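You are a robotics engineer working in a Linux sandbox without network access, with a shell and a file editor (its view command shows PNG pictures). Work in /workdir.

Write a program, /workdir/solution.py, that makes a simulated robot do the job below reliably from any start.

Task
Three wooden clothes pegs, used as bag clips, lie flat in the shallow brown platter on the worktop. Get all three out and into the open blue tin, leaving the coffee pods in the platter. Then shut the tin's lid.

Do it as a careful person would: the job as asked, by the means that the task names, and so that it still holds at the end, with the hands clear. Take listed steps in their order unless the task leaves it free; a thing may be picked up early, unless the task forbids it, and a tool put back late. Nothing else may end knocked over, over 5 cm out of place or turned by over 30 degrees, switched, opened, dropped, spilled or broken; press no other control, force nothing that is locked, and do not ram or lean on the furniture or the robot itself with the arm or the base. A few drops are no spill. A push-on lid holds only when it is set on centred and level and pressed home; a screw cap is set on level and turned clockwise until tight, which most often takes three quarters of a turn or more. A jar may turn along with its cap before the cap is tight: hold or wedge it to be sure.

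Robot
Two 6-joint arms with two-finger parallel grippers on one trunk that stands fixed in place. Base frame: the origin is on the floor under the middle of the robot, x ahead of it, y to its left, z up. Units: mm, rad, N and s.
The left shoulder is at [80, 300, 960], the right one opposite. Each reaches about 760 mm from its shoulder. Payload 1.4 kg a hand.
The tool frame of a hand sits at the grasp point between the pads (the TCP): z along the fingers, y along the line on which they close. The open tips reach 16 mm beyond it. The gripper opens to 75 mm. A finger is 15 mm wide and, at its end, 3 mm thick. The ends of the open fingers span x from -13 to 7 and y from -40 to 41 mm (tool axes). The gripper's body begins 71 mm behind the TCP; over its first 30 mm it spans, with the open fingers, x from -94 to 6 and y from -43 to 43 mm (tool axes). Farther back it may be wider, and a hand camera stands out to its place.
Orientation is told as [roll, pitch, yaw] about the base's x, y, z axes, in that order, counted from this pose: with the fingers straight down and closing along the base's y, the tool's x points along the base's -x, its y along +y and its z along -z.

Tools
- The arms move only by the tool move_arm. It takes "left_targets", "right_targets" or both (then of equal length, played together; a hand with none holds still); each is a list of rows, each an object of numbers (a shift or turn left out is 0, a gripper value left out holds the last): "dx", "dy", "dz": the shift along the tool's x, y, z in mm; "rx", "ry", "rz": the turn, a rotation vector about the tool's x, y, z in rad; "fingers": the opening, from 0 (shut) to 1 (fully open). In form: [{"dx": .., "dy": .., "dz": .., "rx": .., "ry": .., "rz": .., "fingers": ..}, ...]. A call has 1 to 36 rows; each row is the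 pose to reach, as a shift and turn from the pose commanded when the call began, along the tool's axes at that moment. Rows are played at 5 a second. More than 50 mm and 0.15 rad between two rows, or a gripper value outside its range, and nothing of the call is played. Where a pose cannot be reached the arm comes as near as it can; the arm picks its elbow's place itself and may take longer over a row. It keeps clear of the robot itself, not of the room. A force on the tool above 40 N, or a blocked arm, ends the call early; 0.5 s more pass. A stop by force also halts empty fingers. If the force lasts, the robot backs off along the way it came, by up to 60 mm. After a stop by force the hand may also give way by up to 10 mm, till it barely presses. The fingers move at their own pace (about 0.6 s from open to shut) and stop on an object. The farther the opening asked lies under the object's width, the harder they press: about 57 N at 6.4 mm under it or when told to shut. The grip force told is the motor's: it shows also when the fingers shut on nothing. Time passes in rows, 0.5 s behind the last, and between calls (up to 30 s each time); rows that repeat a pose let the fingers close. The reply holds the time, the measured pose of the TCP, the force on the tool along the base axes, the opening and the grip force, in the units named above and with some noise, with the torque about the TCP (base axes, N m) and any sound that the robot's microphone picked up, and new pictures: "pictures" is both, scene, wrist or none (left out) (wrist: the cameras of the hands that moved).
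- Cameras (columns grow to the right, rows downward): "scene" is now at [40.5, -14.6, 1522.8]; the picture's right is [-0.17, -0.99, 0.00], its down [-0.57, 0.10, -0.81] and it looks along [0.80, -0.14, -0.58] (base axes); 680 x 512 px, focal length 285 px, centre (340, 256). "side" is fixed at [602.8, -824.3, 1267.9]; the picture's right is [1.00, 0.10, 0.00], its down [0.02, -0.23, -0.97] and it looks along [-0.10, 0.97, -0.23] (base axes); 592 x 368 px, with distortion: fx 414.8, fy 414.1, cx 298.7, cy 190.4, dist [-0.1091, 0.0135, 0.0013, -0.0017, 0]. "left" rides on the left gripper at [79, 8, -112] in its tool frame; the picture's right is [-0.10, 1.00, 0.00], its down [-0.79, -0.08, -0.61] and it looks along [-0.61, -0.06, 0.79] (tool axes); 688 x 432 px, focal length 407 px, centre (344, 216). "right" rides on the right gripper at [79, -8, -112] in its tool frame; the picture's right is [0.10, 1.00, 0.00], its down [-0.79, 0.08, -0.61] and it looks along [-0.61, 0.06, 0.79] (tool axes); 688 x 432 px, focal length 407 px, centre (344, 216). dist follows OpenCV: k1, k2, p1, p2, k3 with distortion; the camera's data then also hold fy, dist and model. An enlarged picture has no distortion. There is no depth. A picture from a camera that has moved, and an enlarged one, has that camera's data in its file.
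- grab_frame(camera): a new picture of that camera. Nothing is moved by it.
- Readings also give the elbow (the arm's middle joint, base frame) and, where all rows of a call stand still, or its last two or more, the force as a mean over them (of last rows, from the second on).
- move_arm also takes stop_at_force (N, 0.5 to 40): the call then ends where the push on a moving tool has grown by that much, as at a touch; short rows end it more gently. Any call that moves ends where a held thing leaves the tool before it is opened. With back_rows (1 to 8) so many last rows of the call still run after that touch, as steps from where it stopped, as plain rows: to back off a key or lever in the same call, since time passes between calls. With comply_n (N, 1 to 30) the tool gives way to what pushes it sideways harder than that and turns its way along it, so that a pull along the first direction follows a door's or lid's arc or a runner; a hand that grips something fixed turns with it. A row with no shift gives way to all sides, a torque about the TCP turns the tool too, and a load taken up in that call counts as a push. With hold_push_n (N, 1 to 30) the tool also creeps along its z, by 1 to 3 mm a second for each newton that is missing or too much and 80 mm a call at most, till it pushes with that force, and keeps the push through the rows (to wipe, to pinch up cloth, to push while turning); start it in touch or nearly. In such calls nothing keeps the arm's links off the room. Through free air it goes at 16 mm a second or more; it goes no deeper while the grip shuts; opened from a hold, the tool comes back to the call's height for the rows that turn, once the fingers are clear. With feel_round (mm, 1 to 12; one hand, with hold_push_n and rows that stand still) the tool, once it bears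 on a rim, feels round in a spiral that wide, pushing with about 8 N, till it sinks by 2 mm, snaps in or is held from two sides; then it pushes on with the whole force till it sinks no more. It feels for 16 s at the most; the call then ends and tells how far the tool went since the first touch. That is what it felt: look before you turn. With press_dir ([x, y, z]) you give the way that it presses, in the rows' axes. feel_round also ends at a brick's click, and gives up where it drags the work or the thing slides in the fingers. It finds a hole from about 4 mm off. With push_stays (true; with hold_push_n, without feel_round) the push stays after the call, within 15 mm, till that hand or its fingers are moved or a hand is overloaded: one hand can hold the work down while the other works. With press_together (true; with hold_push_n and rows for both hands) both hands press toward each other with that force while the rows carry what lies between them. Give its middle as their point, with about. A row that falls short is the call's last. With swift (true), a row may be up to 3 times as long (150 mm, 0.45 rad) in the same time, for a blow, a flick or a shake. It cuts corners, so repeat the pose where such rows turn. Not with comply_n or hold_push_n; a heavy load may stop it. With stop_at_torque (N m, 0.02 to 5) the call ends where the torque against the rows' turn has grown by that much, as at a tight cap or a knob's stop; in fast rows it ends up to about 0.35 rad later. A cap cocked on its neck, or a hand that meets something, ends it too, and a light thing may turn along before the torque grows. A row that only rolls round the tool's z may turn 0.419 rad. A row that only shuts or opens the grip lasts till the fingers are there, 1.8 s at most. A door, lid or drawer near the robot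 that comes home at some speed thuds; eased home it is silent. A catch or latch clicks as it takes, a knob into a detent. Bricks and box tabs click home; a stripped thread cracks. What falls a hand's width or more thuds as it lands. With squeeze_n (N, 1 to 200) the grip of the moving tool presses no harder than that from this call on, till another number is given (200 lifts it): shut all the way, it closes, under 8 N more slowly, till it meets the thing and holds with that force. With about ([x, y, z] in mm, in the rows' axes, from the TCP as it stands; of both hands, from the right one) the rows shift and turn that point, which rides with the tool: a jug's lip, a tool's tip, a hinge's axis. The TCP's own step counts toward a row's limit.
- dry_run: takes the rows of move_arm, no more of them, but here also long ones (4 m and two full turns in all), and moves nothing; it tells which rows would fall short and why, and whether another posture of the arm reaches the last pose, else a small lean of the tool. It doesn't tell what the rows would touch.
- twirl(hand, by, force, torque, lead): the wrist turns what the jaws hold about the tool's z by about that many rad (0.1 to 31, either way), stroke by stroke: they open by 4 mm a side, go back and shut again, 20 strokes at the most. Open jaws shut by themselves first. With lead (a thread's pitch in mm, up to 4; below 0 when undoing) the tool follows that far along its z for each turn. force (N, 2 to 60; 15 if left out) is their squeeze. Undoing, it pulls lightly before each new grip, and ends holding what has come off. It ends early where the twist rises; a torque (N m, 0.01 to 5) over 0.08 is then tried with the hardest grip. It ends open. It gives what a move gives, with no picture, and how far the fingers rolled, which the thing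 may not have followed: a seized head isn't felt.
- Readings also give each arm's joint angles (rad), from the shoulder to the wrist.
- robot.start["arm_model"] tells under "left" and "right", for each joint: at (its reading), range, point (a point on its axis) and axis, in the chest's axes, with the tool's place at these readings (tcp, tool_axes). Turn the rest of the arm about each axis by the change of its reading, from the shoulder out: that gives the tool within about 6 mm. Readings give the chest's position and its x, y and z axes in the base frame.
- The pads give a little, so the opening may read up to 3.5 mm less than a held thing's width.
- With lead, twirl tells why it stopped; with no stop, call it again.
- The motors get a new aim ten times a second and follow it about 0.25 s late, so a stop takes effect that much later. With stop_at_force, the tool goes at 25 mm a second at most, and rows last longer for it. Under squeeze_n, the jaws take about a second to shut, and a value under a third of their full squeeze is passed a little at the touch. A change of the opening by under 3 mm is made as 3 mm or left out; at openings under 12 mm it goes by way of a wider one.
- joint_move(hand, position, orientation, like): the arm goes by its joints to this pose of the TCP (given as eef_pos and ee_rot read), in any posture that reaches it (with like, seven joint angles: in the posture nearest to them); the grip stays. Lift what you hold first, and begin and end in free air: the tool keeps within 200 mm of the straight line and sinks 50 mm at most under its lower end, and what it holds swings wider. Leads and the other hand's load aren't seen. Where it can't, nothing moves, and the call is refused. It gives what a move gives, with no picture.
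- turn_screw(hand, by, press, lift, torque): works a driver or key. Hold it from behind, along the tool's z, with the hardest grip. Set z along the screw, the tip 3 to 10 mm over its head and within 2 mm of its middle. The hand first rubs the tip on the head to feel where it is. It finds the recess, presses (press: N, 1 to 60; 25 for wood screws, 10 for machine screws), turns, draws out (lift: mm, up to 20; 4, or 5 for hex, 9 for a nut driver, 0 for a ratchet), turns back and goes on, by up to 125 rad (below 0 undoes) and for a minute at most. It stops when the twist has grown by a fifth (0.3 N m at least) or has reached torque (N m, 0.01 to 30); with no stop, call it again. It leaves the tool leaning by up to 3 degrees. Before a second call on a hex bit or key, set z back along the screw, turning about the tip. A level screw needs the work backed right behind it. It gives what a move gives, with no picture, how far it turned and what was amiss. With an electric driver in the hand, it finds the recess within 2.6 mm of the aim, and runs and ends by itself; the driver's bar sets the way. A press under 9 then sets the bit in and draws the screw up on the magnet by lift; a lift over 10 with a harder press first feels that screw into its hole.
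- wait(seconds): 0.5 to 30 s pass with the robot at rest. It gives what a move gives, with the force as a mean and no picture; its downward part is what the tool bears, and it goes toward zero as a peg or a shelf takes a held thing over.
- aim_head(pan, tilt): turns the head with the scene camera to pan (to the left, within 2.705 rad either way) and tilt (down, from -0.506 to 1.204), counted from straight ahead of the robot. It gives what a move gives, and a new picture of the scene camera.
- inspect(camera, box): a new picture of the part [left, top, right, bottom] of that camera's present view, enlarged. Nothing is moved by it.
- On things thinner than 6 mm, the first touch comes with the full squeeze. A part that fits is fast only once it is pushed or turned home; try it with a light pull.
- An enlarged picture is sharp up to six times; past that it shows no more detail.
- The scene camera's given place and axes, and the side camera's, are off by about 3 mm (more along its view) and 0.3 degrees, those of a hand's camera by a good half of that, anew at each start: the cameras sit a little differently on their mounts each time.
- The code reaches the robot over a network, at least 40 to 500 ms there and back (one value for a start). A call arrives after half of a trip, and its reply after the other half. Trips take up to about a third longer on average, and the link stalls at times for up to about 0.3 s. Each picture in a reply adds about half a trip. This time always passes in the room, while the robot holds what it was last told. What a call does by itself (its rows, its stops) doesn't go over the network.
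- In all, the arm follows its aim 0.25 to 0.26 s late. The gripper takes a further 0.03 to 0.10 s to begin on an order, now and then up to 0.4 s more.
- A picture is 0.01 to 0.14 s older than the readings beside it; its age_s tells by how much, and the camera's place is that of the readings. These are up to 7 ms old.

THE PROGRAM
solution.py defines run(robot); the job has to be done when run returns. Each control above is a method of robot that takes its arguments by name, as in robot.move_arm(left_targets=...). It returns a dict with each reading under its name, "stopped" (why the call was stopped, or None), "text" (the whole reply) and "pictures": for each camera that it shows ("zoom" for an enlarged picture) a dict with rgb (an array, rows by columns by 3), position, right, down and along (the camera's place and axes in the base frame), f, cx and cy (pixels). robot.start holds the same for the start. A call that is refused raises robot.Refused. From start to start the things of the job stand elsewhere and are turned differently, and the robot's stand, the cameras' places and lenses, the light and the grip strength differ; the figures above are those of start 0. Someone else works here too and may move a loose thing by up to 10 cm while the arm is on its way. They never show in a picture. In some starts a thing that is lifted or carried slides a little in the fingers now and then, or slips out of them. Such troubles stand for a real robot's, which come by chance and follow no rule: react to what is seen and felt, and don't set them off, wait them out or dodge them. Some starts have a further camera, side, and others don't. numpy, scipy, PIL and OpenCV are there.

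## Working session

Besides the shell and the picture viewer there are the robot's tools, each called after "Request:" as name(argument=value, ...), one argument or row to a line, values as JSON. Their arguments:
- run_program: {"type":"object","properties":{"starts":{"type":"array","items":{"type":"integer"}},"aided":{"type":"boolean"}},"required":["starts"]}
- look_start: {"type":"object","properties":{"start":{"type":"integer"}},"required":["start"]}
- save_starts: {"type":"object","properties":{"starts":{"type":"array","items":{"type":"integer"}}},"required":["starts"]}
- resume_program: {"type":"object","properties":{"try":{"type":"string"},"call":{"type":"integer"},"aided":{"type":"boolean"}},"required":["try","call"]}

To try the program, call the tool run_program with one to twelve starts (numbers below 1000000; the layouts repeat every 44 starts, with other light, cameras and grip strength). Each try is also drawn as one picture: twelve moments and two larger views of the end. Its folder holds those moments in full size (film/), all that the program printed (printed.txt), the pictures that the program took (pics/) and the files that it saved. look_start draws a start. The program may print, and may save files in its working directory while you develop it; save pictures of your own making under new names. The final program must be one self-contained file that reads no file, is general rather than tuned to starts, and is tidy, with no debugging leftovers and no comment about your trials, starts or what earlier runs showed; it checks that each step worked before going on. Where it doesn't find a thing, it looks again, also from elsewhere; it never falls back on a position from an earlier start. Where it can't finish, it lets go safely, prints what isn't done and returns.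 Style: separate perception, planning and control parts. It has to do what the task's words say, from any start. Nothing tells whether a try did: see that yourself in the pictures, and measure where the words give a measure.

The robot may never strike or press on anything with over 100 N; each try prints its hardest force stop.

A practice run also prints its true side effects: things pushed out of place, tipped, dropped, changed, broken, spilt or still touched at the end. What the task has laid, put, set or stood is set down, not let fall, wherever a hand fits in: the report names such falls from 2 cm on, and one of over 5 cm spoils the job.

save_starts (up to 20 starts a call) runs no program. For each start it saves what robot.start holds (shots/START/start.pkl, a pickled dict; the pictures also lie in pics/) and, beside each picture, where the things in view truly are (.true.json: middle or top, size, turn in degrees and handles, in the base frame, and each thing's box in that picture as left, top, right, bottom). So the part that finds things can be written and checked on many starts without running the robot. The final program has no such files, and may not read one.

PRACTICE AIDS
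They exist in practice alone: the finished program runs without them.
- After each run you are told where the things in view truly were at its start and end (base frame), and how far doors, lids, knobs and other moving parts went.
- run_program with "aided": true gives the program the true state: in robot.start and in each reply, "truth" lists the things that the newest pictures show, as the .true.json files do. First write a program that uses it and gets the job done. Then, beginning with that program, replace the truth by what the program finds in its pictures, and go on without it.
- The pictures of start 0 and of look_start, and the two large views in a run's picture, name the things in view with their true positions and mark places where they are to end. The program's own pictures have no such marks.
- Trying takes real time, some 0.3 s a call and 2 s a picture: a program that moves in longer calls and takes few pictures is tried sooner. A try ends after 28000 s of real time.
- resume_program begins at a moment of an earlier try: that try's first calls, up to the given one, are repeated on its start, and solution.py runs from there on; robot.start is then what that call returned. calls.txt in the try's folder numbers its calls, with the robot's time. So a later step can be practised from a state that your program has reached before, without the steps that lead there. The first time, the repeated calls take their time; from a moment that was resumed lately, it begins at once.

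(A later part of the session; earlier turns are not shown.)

```bash
cd /workdir && cat dev/b_see.py
```

```text
# =============================================================================
# Perception
# =============================================================================

WORKTOP_COLOUR = np.array([190.0, 165.0, 150.0])
WORK_AREA = np.array([(250.0, -650.0), (1050.0, 650.0)])    # the part of the worktop's plane that is searched


class View:
    """A picture, its camera, and a mask of the pixels that nothing is known to cover."""

    def __init__(self, picture, white=None):
        self.rgb = cv2.GaussianBlur(np.asarray(picture["rgb"], np.float32), (0, 0), 0.7)
        self.position = np.array(picture["position"], float)
        self.axes = np.array([picture[name] for name in ("right", "down", "along")], float).T
        self.focal = float(picture["f"])
        self.middle = np.array([picture["cx"], picture["cy"]]) - 0.5
        self.open = np.ones(self.rgb.shape[:2], bool)
        self.white = worktop_colour(self) if white is None else white     # the worktop's colour to this camera

    def correct(self, tip, error):
        """Move the camera along with the hand that carries it."""
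        shift, twist = error[:3], Rotation.from_rotvec(error[3:]).as_matrix()
        self.position, self.axes = tip + shift + twist @ (self.position - tip), twist @ self.axes

    def project(self, points):
        local = (points - self.position) @ self.axes
        return self.middle + self.focal * local[..., :2] / np.maximum(local[..., 2:], 15.0)

    def at_height(self, pixel, height):
        """Where a pixel's ray meets a level plane."""
        ray = self.axes @ np.append((pixel - self.middle) / self.focal, 1.0)
        return (self.position + ray * (height - self.position[2]) / min(ray[2], -0.01))[:2]

    def silhouette(self, outlines, shrink=1):
        """Mask of convex things, each given by points round it."""
        mask = np.zeros(np.floor_divide(self.open.shape, shrink), np.uint8)
        for points in outlines:
            pixels = np.clip((self.project(points) + 0.5) / shrink - 0.5, -5e3, 5e3)
            cv2.fillConvexPoly(mask, cv2.convexHull(np.round(pixels * 16).astype(np.int32)), 1, shift=4)
        return mask

    def hide(self, outlines, margin=0):
        self.open = self.open & ~cv2.dilate(self.silhouette(outlines), np.ones((2 * margin + 1,) * 2)).astype(bool)

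    def shows(self, points):
        """For each point, whether it is in the picture and uncovered."""
        column, row = np.moveaxis(np.round(self.project(points)).astype(int), -1, 0)
        height, width = self.open.shape
        inside = (column >= 0) & (column < width) & (row >= 0) & (row < height)
        return inside & self.open[np.clip(row, 0, height - 1), np.clip(column, 0, width - 1)]

    def sample(self, layer, points):
        """A layer's values at a grid of points; NaN where they don't show."""
        pixels = self.project(points).astype(np.float32)
        values = cv2.remap(np.asarray(layer, np.float32), pixels, None, cv2.INTER_LINEAR)
        values[~self.shows(points)] = np.nan
        return values


class Evidence:
    """How much each pixel of a view speaks for (1) or against (-1) a kind of thing."""

    def __init__(self, view, layer, level, spread, shrink=1, least=-1.0):
        """The thing is where the layer exceeds the level; its edges lie half way up the layer's steps."""
        self.view, self.shrink = view, shrink
        high = ndimage.uniform_filter(ndimage.maximum_filter(layer, 7), 5)
        low = ndimage.uniform_filter(ndimage.minimum_filter(layer, 7), 5)
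        level = np.where((high > level) & (low < level) & (high - low > spread), (high + low) / 2, level)
        self.layer = np.clip((layer - level) / spread, least, 1.0) * view.open
        size = tuple(np.floor_divide(layer.shape[::-1], shrink))
        self.small = cv2.resize(self.layer.astype(np.float32), size, interpolation=cv2.INTER_AREA)

    def score(self, outlines):
        """Pixels for, less pixels against, within the things' silhouette."""
        return float(self.small[self.view.silhouette(outlines, self.shrink).view(bool)].sum()) * self.shrink ** 2

    def agreement(self, outlines):
        """From 0 (none) to 1: how well the evidence changes sides along the part of a silhouette that shows."""
        inside = self.view.silhouette(outlines)
        kernel = np.ones((2 * max(2, int(0.04 * np.sqrt(inside.sum()))) + 1,) * 2)
        inner, outer = self.layer[inside > cv2.erode(inside, kernel)], self.layer[cv2.dilate(inside, kernel) > inside]
        return (inner.sum() / (np.abs(inner).sum() + 30.0) - outer.sum() / (np.abs(outer).sum() + 30.0)) / 2


def climb(score, start, steps, finest=0.1):
    """Nelder-Mead search for the highest score."""
    simplex = np.vstack([np.zeros(len(steps)), np.eye(len(steps))])
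    options = dict(initial_simplex=simplex, xatol=finest, fatol=np.inf, maxfev=150 * len(steps))
    result = optimize.minimize(lambda x: -score(start + x * steps), simplex[0], method="Nelder-Mead", options=options)
    return start + result.x * steps, -result.fun


def grid(low, high, step, height):
    """Level grid of points; rows go along x and columns along y."""
    x, y = np.meshgrid(*(np.arange(a, b, step) for a, b in zip(low, high)), indexing="ij")
    return np.stack([x, y, np.full(x.shape, height)], -1)


def blueness(rgb):
    return (rgb[..., 2] - rgb[..., 0]) / (rgb.sum(-1) + 25.0)


def blue_evidence(view, shrink, sheen=-0.25):
    """The tin's paint. Its label, its depths and its sheen look grey, so only warm colours count fully against it.

    sheen is what light greys count for; they speak for the tin only while no arm is near it.
    """
    layer = blueness(view.rgb)
    paint = np.percentile(layer[layer > 0.12], 60) if (layer > 0.12).sum() > 50 else 0.3
    warmth = np.clip((blueness(view.white) + 0.1 - layer) / 0.07, 0.25, 1.0)
    light = view.rgb.sum(-1) > 0.3 * view.white.sum()
    least = np.where(ndimage.binary_fill_holes(warmth < 0.5), np.where(light, sheen, -0.25), -warmth)
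    enclosed = ndimage.binary_erosion(ndimage.binary_fill_holes(layer > 0.25 * paint), iterations=2)
    layer = np.where(enclosed, np.maximum(layer, 0.5 * paint), np.minimum(layer, paint))
    return Evidence(view, layer, 0.25 * paint, 0.25 * paint, shrink, least)


def fit_tin(evidence, tin, steps=(8.0, 8.0, 0.15, 0.15), finest=0.03):
    def made(x):
        lid = Tin.LID_OPEN if x[3] > np.pi / 2 else max(x[3], 0.0)      # past upright it falls open
        return Tin(x[:2], wrap(x[2]), lid)

    start = np.append(tin.place, tin.lid)
    x, score = climb(lambda x: evidence.score(made(x).outlines()[:2]), start, np.array(steps), finest)
    return made(x), score


def blue_places(view):
    """Places in the work area where a blue patch is large enough to be the tin, largest first."""
    _, _, stats, centres = cv2.connectedComponentsWithStats((blue_evidence(view, 1).layer > 0).astype(np.uint8))
    places = []
    for index in 1 + np.argsort(-stats[1:, cv2.CC_STAT_AREA]):
        xy = view.at_height(centres[index], Tin.RIM - 30.0)
        distance = np.linalg.norm(np.append(xy, Tin.RIM) - view.position)
        size = np.sqrt(stats[index, cv2.CC_STAT_AREA]) * distance / view.focal
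        if size > 45.0 and (xy > WORK_AREA[0]).all() and (xy < WORK_AREA[1]).all():
            places.append(xy)
    return places


def find_tin(view, before=None):
    """The tin, whichever way it is turned, or None. Where open and shut look alike, the lid is as it was."""
    places = blue_places(view)
    if not places:
        return None

    def merit(fit):
        return fit[1] * (1.05 if abs(fit[0].lid - (before.lid if before else Tin.LID_OPEN)) < 0.2 else 1.0)

    coarse, fine = (blue_evidence(view, shrink if view.focal > 500 else 1, sheen=0.4) for shrink in (4, 2))
    seeds = [Tin(xy, yaw, lid) for xy in places[:2] for yaw in np.arange(8) * np.pi / 4
             for lid in (Tin.LID_OPEN, 1.15, 0.3)]
    fits = sorted((fit_tin(coarse, seed, (20.0, 20.0, 0.3, 0.1), 0.2) for seed in seeds), key=merit)
    DBG['coarse'] = [(f[0], merit(f)) for f in fits]
    seeds = [tin for tin, _ in fits[-4:]] + ([before] if before else [])
    tin, _ = max((fit_tin(fine, seed) for seed in seeds), key=merit)
    if before is not None and tin.lid < 0.2:
        tin, _ = fit_tin(fine, replace(tin, yaw=before.yaw), (3.0, 3.0, 0.05, 0.05))
    DBG['tin'] = fine.agreement(tin.outlines()[:2])
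    return tin if fine.agreement(tin.outlines()[:2]) > 0.42 else None


def moved_tin(view, before):
    """The tin if its paint is clearly elsewhere than before, or else None; an arm may hide most of it."""
    scale = view.focal / np.linalg.norm(before.pivot - view.position)       # pixels a mm
    paint = ndimage.binary_opening(blueness(view.rgb) > 0.12, iterations=2)

    def stray_paint(tin):
        covered = cv2.dilate(view.silhouette(tin.outlines()[:2]), np.ones((int(12.0 * scale) | 1,) * 2))
        return (paint > covered).sum() / scale ** 2

    DBG['moved'] = [round(stray_paint(before))]
    if stray_paint(before) < 300.0:
        return None
    label = cv2.morphologyEx(paint.astype(np.uint8), cv2.MORPH_CLOSE, np.ones((int(40.0 * scale) | 1,) * 2)).view(bool)
    view.open = view.open & ~label | paint
    evidence = blue_evidence(view, 4)

    def made(x):
        return Tin(before.xy + x[:2], wrap(before.yaw + x[2]), before.lid)

    def score(x):
        return evidence.score(made(x).outlines()[:2]) / scale ** 2 - 0.01 * x[:2] @ x[:2] - 600.0 * x[2] ** 2

    seeds = sorted(grid((-120.0, -120.0), (121.0, 121.0), 20.0, 0.0).reshape(-1, 3), key=score)[-4:]
    x, _ = max((climb(score, seed, np.array([10.0, 10.0, 0.2]), 0.05) for seed in seeds), key=lambda fit: fit[1])
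    DBG['moved'] += [round(stray_paint(made(x))), round(score(x) - score(np.zeros(3)))]
    return made(x) if np.linalg.norm(x[:2]) > 12.0 and stray_paint(made(x)) < 0.5 * stray_paint(before) else None


def worktop_colour(view, worktop=None):
    """The commonest light colour of the work area, or of its free strip once that is known."""
    points = grid(*WORK_AREA, 4.0, WORKTOP_Z)
    colours = view.sample(view.rgb, points)
    usable = np.isfinite(colours[..., 0])
    if worktop is not None:
        usable &= np.abs(worktop.depth(points) / Worktop.FREE_STRIP - 0.5) < 0.4
    if usable.sum() < 100:
        return WORKTOP_COLOUR
    colours = colours[usable]
    low, high = np.percentile(colours[:, 1], (60, 90))
    return np.median(colours[(colours[:, 1] >= low) & (colours[:, 1] <= high)], 0)


def rim_contrast(view, layer, outline, gap):
    """Mean rise of a layer outward across a round outline, over `gap` pixels; a covered part counts for a little."""
    pixels = view.project(outline)
    normals = (np.roll(pixels, 1, 0) - np.roll(pixels, -1, 0)) @ np.array([[0.0, 1.0], [-1.0, 0.0]])
    normals *= np.sign((normals * (pixels - pixels.mean(0))).sum()) / np.linalg.norm(normals, axis=1, keepdims=True)
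    sides = pixels + gap / 2 * np.array([-normals, normals])
    inner, outer = cv2.remap(layer, sides.astype(np.float32), None, cv2.INTER_LINEAR)
    return np.where(view.shows(outline), np.tanh((outer - inner) / 0.5), 0.3).mean()


def lightness(view):
    return np.log(view.rgb[..., 0] + view.rgb[..., 1] + 20.0)


def platter_place(view):
    """Where the work area looks most like a dark disc with a light surround."""
    step = 4.0
    points = grid(WORK_AREA[0] - 200.0, WORK_AREA[1] + 200.0, step, Platter.RIM)
    red = view.sample(view.rgb[..., 0], points) / worktop_colour(view)[0]
    dark = np.nan_to_num(np.clip(3.0 - 6.7 * red, -1.0, 1.0))
    radius = np.linalg.norm(grid((-180.0, -180.0), (181.0, 181.0), step, 0.0), axis=-1) - Platter.RADIUS
    disc, inner, outer = (cv2.filter2D(dark, -1, (ring / ring.sum()).astype(np.float32))
                          for ring in (radius < -20.0, np.abs(radius + 11.0) < 9.0, np.abs(radius - 11.0) < 9.0))
    within = ((points[..., :2] > WORK_AREA[0]) & (points[..., :2] < WORK_AREA[1])).all(-1)
    response = np.where(within, 0.5 * disc + inner - outer, -np.inf)
    DBG['place'] = response.max()
    return points[np.unravel_index(np.argmax(response), response.shape)][:2]


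def find_platter(view, near):
    """The platter, whose middle is within a few centimetres of a place, or None."""
    layer = cv2.GaussianBlur(lightness(view), (0, 0), 1.0)
    gap = 5.0 * view.focal / np.linalg.norm(np.append(near, Platter.RIM) - view.position)
    xy = max(grid(near - 39.0, near + 40.0, 3.0, 0.0)[..., :2].reshape(-1, 2),
             key=lambda xy: rim_contrast(view, layer, Platter(xy).outline(), gap))
    xy, contrast = climb(lambda xy: rim_contrast(view, layer, Platter(xy).outline(), gap), xy, np.full(2, 2.0))
    shown = view.shows(Platter(xy).outline()).mean()
    DBG['platter'] = (contrast, shown)
    return Platter(xy) if contrast > 0.42 and shown > 0.35 else None


def find_worktop(view, platter):
    """The front edge: the first long line before the platter below which the light top ends."""
    underside = WORKTOP_Z - 30.0
    layer = np.log(view.rgb[..., 1] + view.rgb[..., 2] + 20.0)
    depths, spans = np.arange(-480.0, -Platter.RADIUS, 2.0), np.arange(-500.0, 500.0, 8.0)

    def steps(angle):
        points = (np.append(platter.xy, underside) + depths[:, None, None] * heading(angle)
                  + spans[:, None] * heading(angle + np.pi / 2))
        values = view.sample(layer, points)
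        return np.nan_to_num(np.clip(values[4:] - values[:-4], -0.4, 0.4)).mean(1)

    angle = max(np.radians(np.arange(-70.0, 71.0, 1.0)), key=lambda angle: steps(angle).max())
    angle = max(angle + np.radians(np.arange(-1.0, 1.1, 0.2)), key=lambda angle: steps(angle).max())
    rise = steps(angle)
    lines = np.flatnonzero((rise == ndimage.maximum_filter(rise, 15)) & (rise > max(0.1, 0.6 * rise.max())))
    DBG['edge'] = [(depths[i + 2], round(float(rise[i]), 2)) for i in np.flatnonzero((rise == ndimage.maximum_filter(rise, 15)) & (rise > 0.04))]
    return Worktop(heading(angle)[:2], platter.xy @ heading(angle)[:2] + depths[lines[-1] + 2]) if len(lines) else None


def wood_layer(view):
    """High where a pixel is both light and orange, as the pegs are."""
    red, green, blue = np.moveaxis(view.rgb * (view.white[1] / view.white).astype(np.float32), -1, 0)
    return np.minimum(3.0 * (red - blue), 1.5 * green)


def peaks(response, points, least, apart):
    """Indices of a map's highest places, best first and well apart."""
    response, found = np.nan_to_num(response, nan=-np.inf), []
    while response.max() > least:
        found.append(np.unravel_index(np.argmax(response), response.shape))
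        response = np.where(apart(points - points[found[-1]], found[-1]), response, -np.inf)
    return found


def masked_means(values, kernels):
    """Means of a map under each kernel; NaN where more than a little of it is covered."""
    shown = np.isfinite(values).astype(np.float32)
    values, means = np.nan_to_num(values), []
    for kernel in kernels:
        kernel = (kernel / kernel.sum()).astype(np.float32)
        share, total = (cv2.filter2D(part, -1, kernel, borderType=cv2.BORDER_CONSTANT) for part in (shown, values))
        means.append(np.where(share > 0.85, total / np.maximum(share, 0.85), np.nan))
    return means


def peg_evidence(view, pegs):
    """Evidence for pegs that lie about where they are expected: half way from their ground to their wood."""
    layer = wood_layer(view)
    inside = view.silhouette([peg.outline() for peg in pegs])
    near = cv2.dilate(inside, np.ones((31, 31))).view(bool) & view.open
    ground, wood = np.percentile(layer[near], (25, 96)) if near.any() else (0.0, 200.0)
    spread = max(wood - ground, 30.0)
    return Evidence(view, layer, ground + 0.5 * spread, 0.25 * spread)


def find_pegs(view, platter, allowed, low, high, least):
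    """Pegs that show whole between two corners: bars that are more like wood than all round them."""
    step = 1.5
    points = grid(low, high, step, 0.0)
    points[..., 2] = platter.surface(points) + 1.6 * Peg.HALF[2]
    values = np.log(hinge(view.sample(wood_layer(view), points)) + 40.0)
    offsets, yaws, responses = grid((-51.0, -51.0), (52.0, 52.0), step, 0.0), np.arange(24) * np.pi / 24, []
    for yaw in yaws:
        along, across = offsets @ heading(yaw), offsets @ heading(yaw + np.pi / 2)
        parts = [(np.abs(along - middle) < length) & (np.abs(across - side) < 4.0) for middle, side, length in
                 [(-22, 0, 11), (0, 0, 11), (22, 0, 11), (0, -16, 32), (0, 16, 32), (-46, 0, 5), (46, 0, 5)]]
        means = masked_means(values, parts)
        responses.append(0.5 * (np.min(means[:3], 0) + np.mean(means[:3], 0))
                         - 0.7 * np.max(means[3:5], 0) - 0.3 * np.max(means[5:], 0))
    responses = np.nan_to_num(responses, nan=-1.0)
    best, response = yaws[responses.argmax(0)], np.where(allowed(points), responses.max(0), -1.0)

    def apart(shifts, index):
        yaw = best[index]
        return (np.abs(shifts @ heading(yaw)) > 55.0) | (np.abs(shifts @ heading(yaw + np.pi / 2)) > 11.0)

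    found = peaks(response, points, least, apart)[:PEG_COUNT]
    DBG['pegs'] = [response[index] for index in found]
    DBG['top'] = (round(float(response.max()), 2), points[np.unravel_index(response.argmax(), response.shape)][:2] - platter.xy)
    return [fit_peg(view, platter, points[index][:2], best[index]) for index in found]


def fit_peg(view, platter, xy, yaw, flips=(0.0, np.pi)):
    evidence = peg_evidence(view, [platter.lying_peg(xy, yaw)])
    fits = [climb(lambda x: evidence.score(platter.lying_peg(x[:2], x[2]).faces()), np.append(xy, yaw + flip),
                  np.array([3.0, 3.0, 0.06])) for flip in flips]
    x, _ = max(fits, key=lambda fit: fit[1])
    return platter.lying_peg(x[:2], x[2])


def find_pods(view, platter):
    """Pods in the platter: dull orange discs with a clear edge."""
    step = 1.5
    points = grid(platter.xy - Platter.RADIUS, platter.xy + Platter.RADIUS, step, Pod.TOP)
    values = np.log(hinge(view.sample(wood_layer(view), points)) + 15.0)
    offsets = grid((-30.0, -30.0), (31.0, 31.0), step, 0.0)
    edge = np.linalg.norm(offsets, axis=-1) - Pod.RADIUS
    sector = np.floor(np.arctan2(offsets[..., 1], offsets[..., 0]) / (np.pi / 4)) % 8
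    inner, outer = (np.array(masked_means(values, [(np.abs(edge - middle) < 1.8) & (sector == k) for k in range(8)]))
                    for middle in (-3.0, 3.0))
    brightness = (np.exp(inner.mean(0)) - 15.0) / view.white[1]       # their mirror images in the glaze are darker
    response = np.tanh((inner - outer) / 0.2).mean(0) - 2.0 * inner.std(0) + 2.0 * np.minimum(brightness, 0.25)
    response[platter.radius_of(points) > Platter.FLAT_RADIUS + 15.0] = np.nan
    found = peaks(response, points, 1.06, lambda shifts, _: np.linalg.norm(shifts, axis=-1) > 1.8 * Pod.RADIUS)
    DBG['pods'] = [response[index] for index in found]
    return [Pod(points[index][:2]) for index in found]


def sight_hand(tip, score, earlier):
    """The hand's error (shift and rotation vector) that makes its camera's picture agree best with the scene.

    score takes a function that brings points of the scene into the frame of the reading.
    The error is expected near those of earlier sightings.
    """
    usual = np.array([9.0, 8.0, 8.0, 0.045, 0.045, 0.045]) * (0.7 if earlier else 1.0)
    expected = np.median(earlier, 0) if earlier else np.zeros(6)

    def loss(x):
        error = expected + x * usual
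        twist = Rotation.from_rotvec(error[3:]).as_matrix()
        return 60.0 * x @ x - score(lambda points: tip + (points - tip - error[:3]) @ twist)

    random = np.random.default_rng(0)
    results = [optimize.differential_evolution(loss, [(-3.6, 3.6)] * 6, init=random.normal(scale=spread, size=(45, 6)),
                                               maxiter=55, tol=0.0, recombination=0.9, polish=False, seed=0)
               for spread in (0.7, 1.2, 1.7)]
    DBG['sight'] = [round(-r.fun) for r in results]
    return expected + min(results, key=lambda result: result.fun).x * usual


def tin_score(view, tin):
    evidence, outlines = blue_evidence(view, 2), tin.outlines()[:2]
    return lambda bring: evidence.score([bring(points) for points in outlines])


def platter_score(view, scene):
    """Agreement of a picture with the platter's rim, the pods and the pegs."""
    light = cv2.GaussianBlur(lightness(view), (0, 0), 1.5)
    wood = cv2.GaussianBlur(-np.log(hinge(wood_layer(view)) + 15.0), (0, 0), 1.5)
    evidence = peg_evidence(view, scene.pegs) if scene.pegs else None
    faces = [face for peg in scene.pegs for face in peg.faces()]
    rim, pods = scene.platter.outline(), [pod.outline() for pod in scene.pods]

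    def score(bring):
        return (3000.0 * rim_contrast(view, light, bring(rim), 6.0)
                + sum(400.0 * rim_contrast(view, wood, bring(pod), 5.0) for pod in pods)
                + (evidence.score([bring(face) for face in faces]) if faces else 0.0))
    return score


def hand_outlines(tcp, axes, opening):
    """The two fingers and the gripper's body, as its own camera sees them."""
    points = finger_points(opening)
    parts = [np.vstack([side, side * (1.0, 0.0, 1.0) + (0.0, sign * opening / 2, 0.0)])
             for sign in (-1.0, 1.0) for side in [points[points[:, 1] * sign > 0.0]]]
    body = np.array([(x, y, z) for x in (-100.0, 10.0) for y in (-62.0, 62.0) for z in (-85.0, -58.0)])
    return [carried(part, tcp, axes) for part in (*parts, body)]


def arm_outlines(arm, tcp, axes, opening):
    """The hand, its camera and the forearm, as the head camera sees them."""
    corners = np.array([(x, y, z) for x in (-1, 0, 1) for y in (-1, 0, 1) for z in (-1, 0, 1) if x or y or z])
    shells = (arm.posture(tcp, axes)[1][:, None]
              + arm.radii[:, None, None] * corners / np.linalg.norm(corners, axis=1, keepdims=True))
    *parts, forearm = (part.reshape(-1, 3) for part in np.split(shells, arm.parts))
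    return [*hand_outlines(tcp, axes, opening), *parts, np.vstack([forearm, forearm + 60.0 * UP])]


def confirm_peg(view, platter, peg):
    """The peg as a close view shows it, or None if it doesn't lie about there."""
    seen = fit_peg(view, platter, peg.centre[:2], peg.yaw, (0.0,))
    evidence = peg_evidence(view, [seen])
    log('  confirm', round(evidence.agreement(seen.faces()), 2), seen.centre - peg.centre, round(evidence.score(peg.faces()) / (1 + view.silhouette(peg.faces()).sum()), 2))
    if evidence.agreement(seen.faces()) > 0.3 and np.linalg.norm(seen.centre - peg.centre) < 15.0:
        return seen
    return peg if evidence.score(peg.faces()) > 0.3 * view.silhouette(peg.faces()).sum() else None


def updated(scene, view, in_platter):
    """The scene with the small things that a view shows in the platter, or on the worktop; hidden ones are kept."""
    platter = scene.platter

    def within(points):
        if in_platter:
            return platter.radius_of(points) < Platter.RADIUS - 15.0
        return ((platter.radius_of(points) > Platter.RADIUS) & (scene.worktop.depth(points) > -10.0)
                & (scene.worktop.depth(points) < Worktop.FREE_STRIP))

    reach = Platter.RADIUS + 40.0 if in_platter else 420.0
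    pegs = find_pegs(view, platter, within, platter.xy - reach, platter.xy + reach, 0.42 if in_platter else 0.38)
    if not in_platter: log('   worktop', *DBG['top'])
    if pegs: log('   found', in_platter, np.round(np.array(DBG['pegs'], float), 2).tolist())
    pegs += [old for old in scene.pegs if all(np.linalg.norm(old.centre - new.centre) > 18.0 for new in pegs)
             and not (within(old.centre) and view.shows(old.centre + (old.outline() - old.centre) * 1.5).all())]
    pods = find_pods(view, platter) if in_platter else []
    pods += [old for old in scene.pods if all(np.linalg.norm(old.xy - new.xy) > Pod.RADIUS for new in pods)
             and not (in_platter and view.shows(old.outline() + 0.4 * (old.outline() - old.outline().mean(0))).all())]
    return replace(scene, pegs=pegs, pods=pods)


def blind_spot(scene, views, in_platter):
    """Middle of the patch of the platter, or of the worktop round the tin, that the views miss; or else None."""
    points = grid(scene.platter.xy - 400.0, scene.platter.xy + 400.0, 10.0, 0.0)
    points[..., 2] = scene.platter.surface(points) + Peg.HALF[2]
    radius, depth, gap = scene.platter.radius_of(points), scene.worktop.depth(points), scene.tin.plan_distance(points)
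    if in_platter:
        patch = radius < Platter.FLAT_RADIUS + 20.0
    else:
        patch = (radius > Platter.RADIUS) & (depth > 0.0) & (depth < Worktop.FREE_STRIP) & (gap > 0.0) & (gap < 200.0)
    patch &= ~np.any([view.shows(points) for view in views], 0)
    return points[patch].mean(0) if patch.any() else None
```

```bash
cd /workdir && cat pv.py ov.py dev/common.py; ls runs/058_start184/pics | tail -5; grep -h "worktop" runs/05[0-9]*/log.txt runs/04*/log.txt 2>/dev/null | awk '{print $3}' | sort -n | uniq -c | tail -30
```

```text
import sys,pickle,cv2,numpy as np,glob
# pv.py run [indices]  -> list or montage
d=sorted(glob.glob(f'runs/*{sys.argv[1]}'))[-1]; P=pickle.load(open(d+'/pics.pkl','rb'))
if len(sys.argv)==2: print(d,' '.join(f"{i}:{p['cam'][0]}{p['t']:.0f}" for i,p in enumerate(P))); sys.exit()
ims=[]
for i in map(int,sys.argv[2:]):
    im=cv2.imdecode(P[i]['rgb'],1)[...,::-1]; im=cv2.resize(im,(560,int(560*im.shape[0]/im.shape[1]))); c=np.zeros((420,560,3),np.uint8); c[:im.shape[0]]=im[:420]
    cv2.putText(c,f"{i} {P[i]['cam']} {P[i]['t']:.0f}s",(5,18),0,0.6,(0,255,255),2); ims.append(c)
n=min(3,len(ims)) if len(ims)!=4 else 2
while len(ims)%n: ims.append(np.zeros_like(ims[0]))
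cv2.imwrite('pics/m.png',np.vstack([np.hstack(ims[i:i+n]) for i in range(0,len(ims),n)]))
import sys; sys.path.insert(0,'dev')
from common import *
from mont import montage
load('a_model','b_see','c_plan')
# ov.py run:i[:r] ...  overlay of the believed scene (using the hand error as of the next picture)
ims=[]; C={}
for a in sys.argv[2:]:
    r,i,*o=a.split(':'); i=int(i); P=C.setdefault(r,None) or pics(r); C[r]=P; p=P[i]; im=p['rgb'].copy()
    d=p['scene'] or next(q['scene'] for q in P if q['scene'])
    if not o:
        sc=undump(d); v=View(p,np.ones(3))
        if p['cam'] in('left','right'):
            tcp,ax=read_pose(p['reply'],p['cam']); v.correct(tcp+ax@TIP,(P[min(i+1,len(P)-1)]['scene']['err'][p['cam']] or [np.zeros(6)])[-1])
        for pts in sc.tin.outlines()+[sc.platter.outline()]+[q.outline() for q in sc.pods]+[x for q in sc.pegs for x in q.faces()]:
            cv2.polylines(im,[cv2.convexHull(np.round(np.clip(v.project(pts),-5e3,5e3)).astype(np.int32))],True,(0,255,0))
        e=np.append(sc.worktop.inward*sc.worktop.edge,WORKTOP_Z)+np.outer(np.linspace(-400,400,9),np.append(sc.worktop.along,0))
        if p['cam']=='scene': cv2.polylines(im,[np.round(v.project(e)).astype(np.int32)],False,(255,0,255))
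    im=cv2.resize(im,(680,int(680*im.shape[0]/im.shape[1]))); c=np.zeros((480,680,3),np.uint8); c[:im.shape[0]]=im[:480]
    cv2.putText(c,f"{r[-7:]} {i} {p['cam']} {p['t']:.0f}s",(5,22),0,0.7,(255,255,0),2); ims.append(c)
n=int(sys.argv[1]); montage(ims,n,min(680,1560//n))
import pickle, json, glob, os, time, sys
import numpy as np
np.set_printoptions(precision=2, suppress=True, linewidth=170)
def load(*parts):
    g = sys.modules['__main__'].__dict__
    for p in parts: exec(compile(open(f'/workdir/dev/{p}.py').read(), p, 'exec'), g)
def start(s): return pickle.load(open(f'/workdir/shots/{s}/start.pkl','rb'))
def truth(s):
    T={}
    for f in glob.glob(f'/workdir/shots/{s}/pics/*.true.json'):
        for t in json.load(open(f))['things']: T[(t['name'],tuple(t['centre']))]=t
    return [T[k] for k in sorted(T)]
def true_scene(T, edge=275):
    M = sys.modules['__main__']
    pegs=[t for t in T if t['name']=='clothes peg']
    y0=min(t['yaw'] for t in pegs); R=M.turn(2,np.radians(y0))[:2,:2]
    third=max(pegs,key=lambda t:t['yaw']); P=np.array(third['centre'][:2])+R@[26,68]
    tin=[t for t in T if t['name']=='soda tin'][0]
    return M.Scene(M.Worktop(R[:,0],P@R[:,0]-edge), M.Platter(P), M.Tin(np.array(tin['centre'][:2]),np.radians(tin['yaw']+90),np.radians(105)),
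       [M.Peg(np.array(t['centre']),M.turn(2,np.radians(t['yaw']))) for t in pegs],[M.Pod(P+R@d) for d in ([11,30],[40,-20],[57,30])])
DBG={}

def log(*a): print(*a)
def pics(run):
    import cv2
    P=pickle.load(open(sorted(glob.glob(f'/workdir/runs/*{run}'))[-1]+'/pics.pkl','rb'))
    for p in P: p['rgb']=cv2.imdecode(p['rgb'],1)
    return P
def undump(d):
    M = sys.modules['__main__']
    return M.Scene(M.Worktop(*d['top']), M.Platter(d['platter']), M.Tin(*d['tin']), [M.Peg(*p) for p in d['pegs']], [M.Pod(p) for p in d['pods']])
492_zoom.png
493_zoom.json
493_zoom.png
494_zoom.json
494_zoom.png
      1 0.08
      1 0.1
      4 0.13
      7 0.14
      6 0.15
     12 0.16
      7 0.17
      9 0.18
      8 0.19
     12 0.2
     10 0.21
      6 0.22
      4 0.23
      1 0.24
      1 0.25
      1 0.26
      1 0.27
      1 0.28
      1 0.29
      1 0.33
      1 0.38
```

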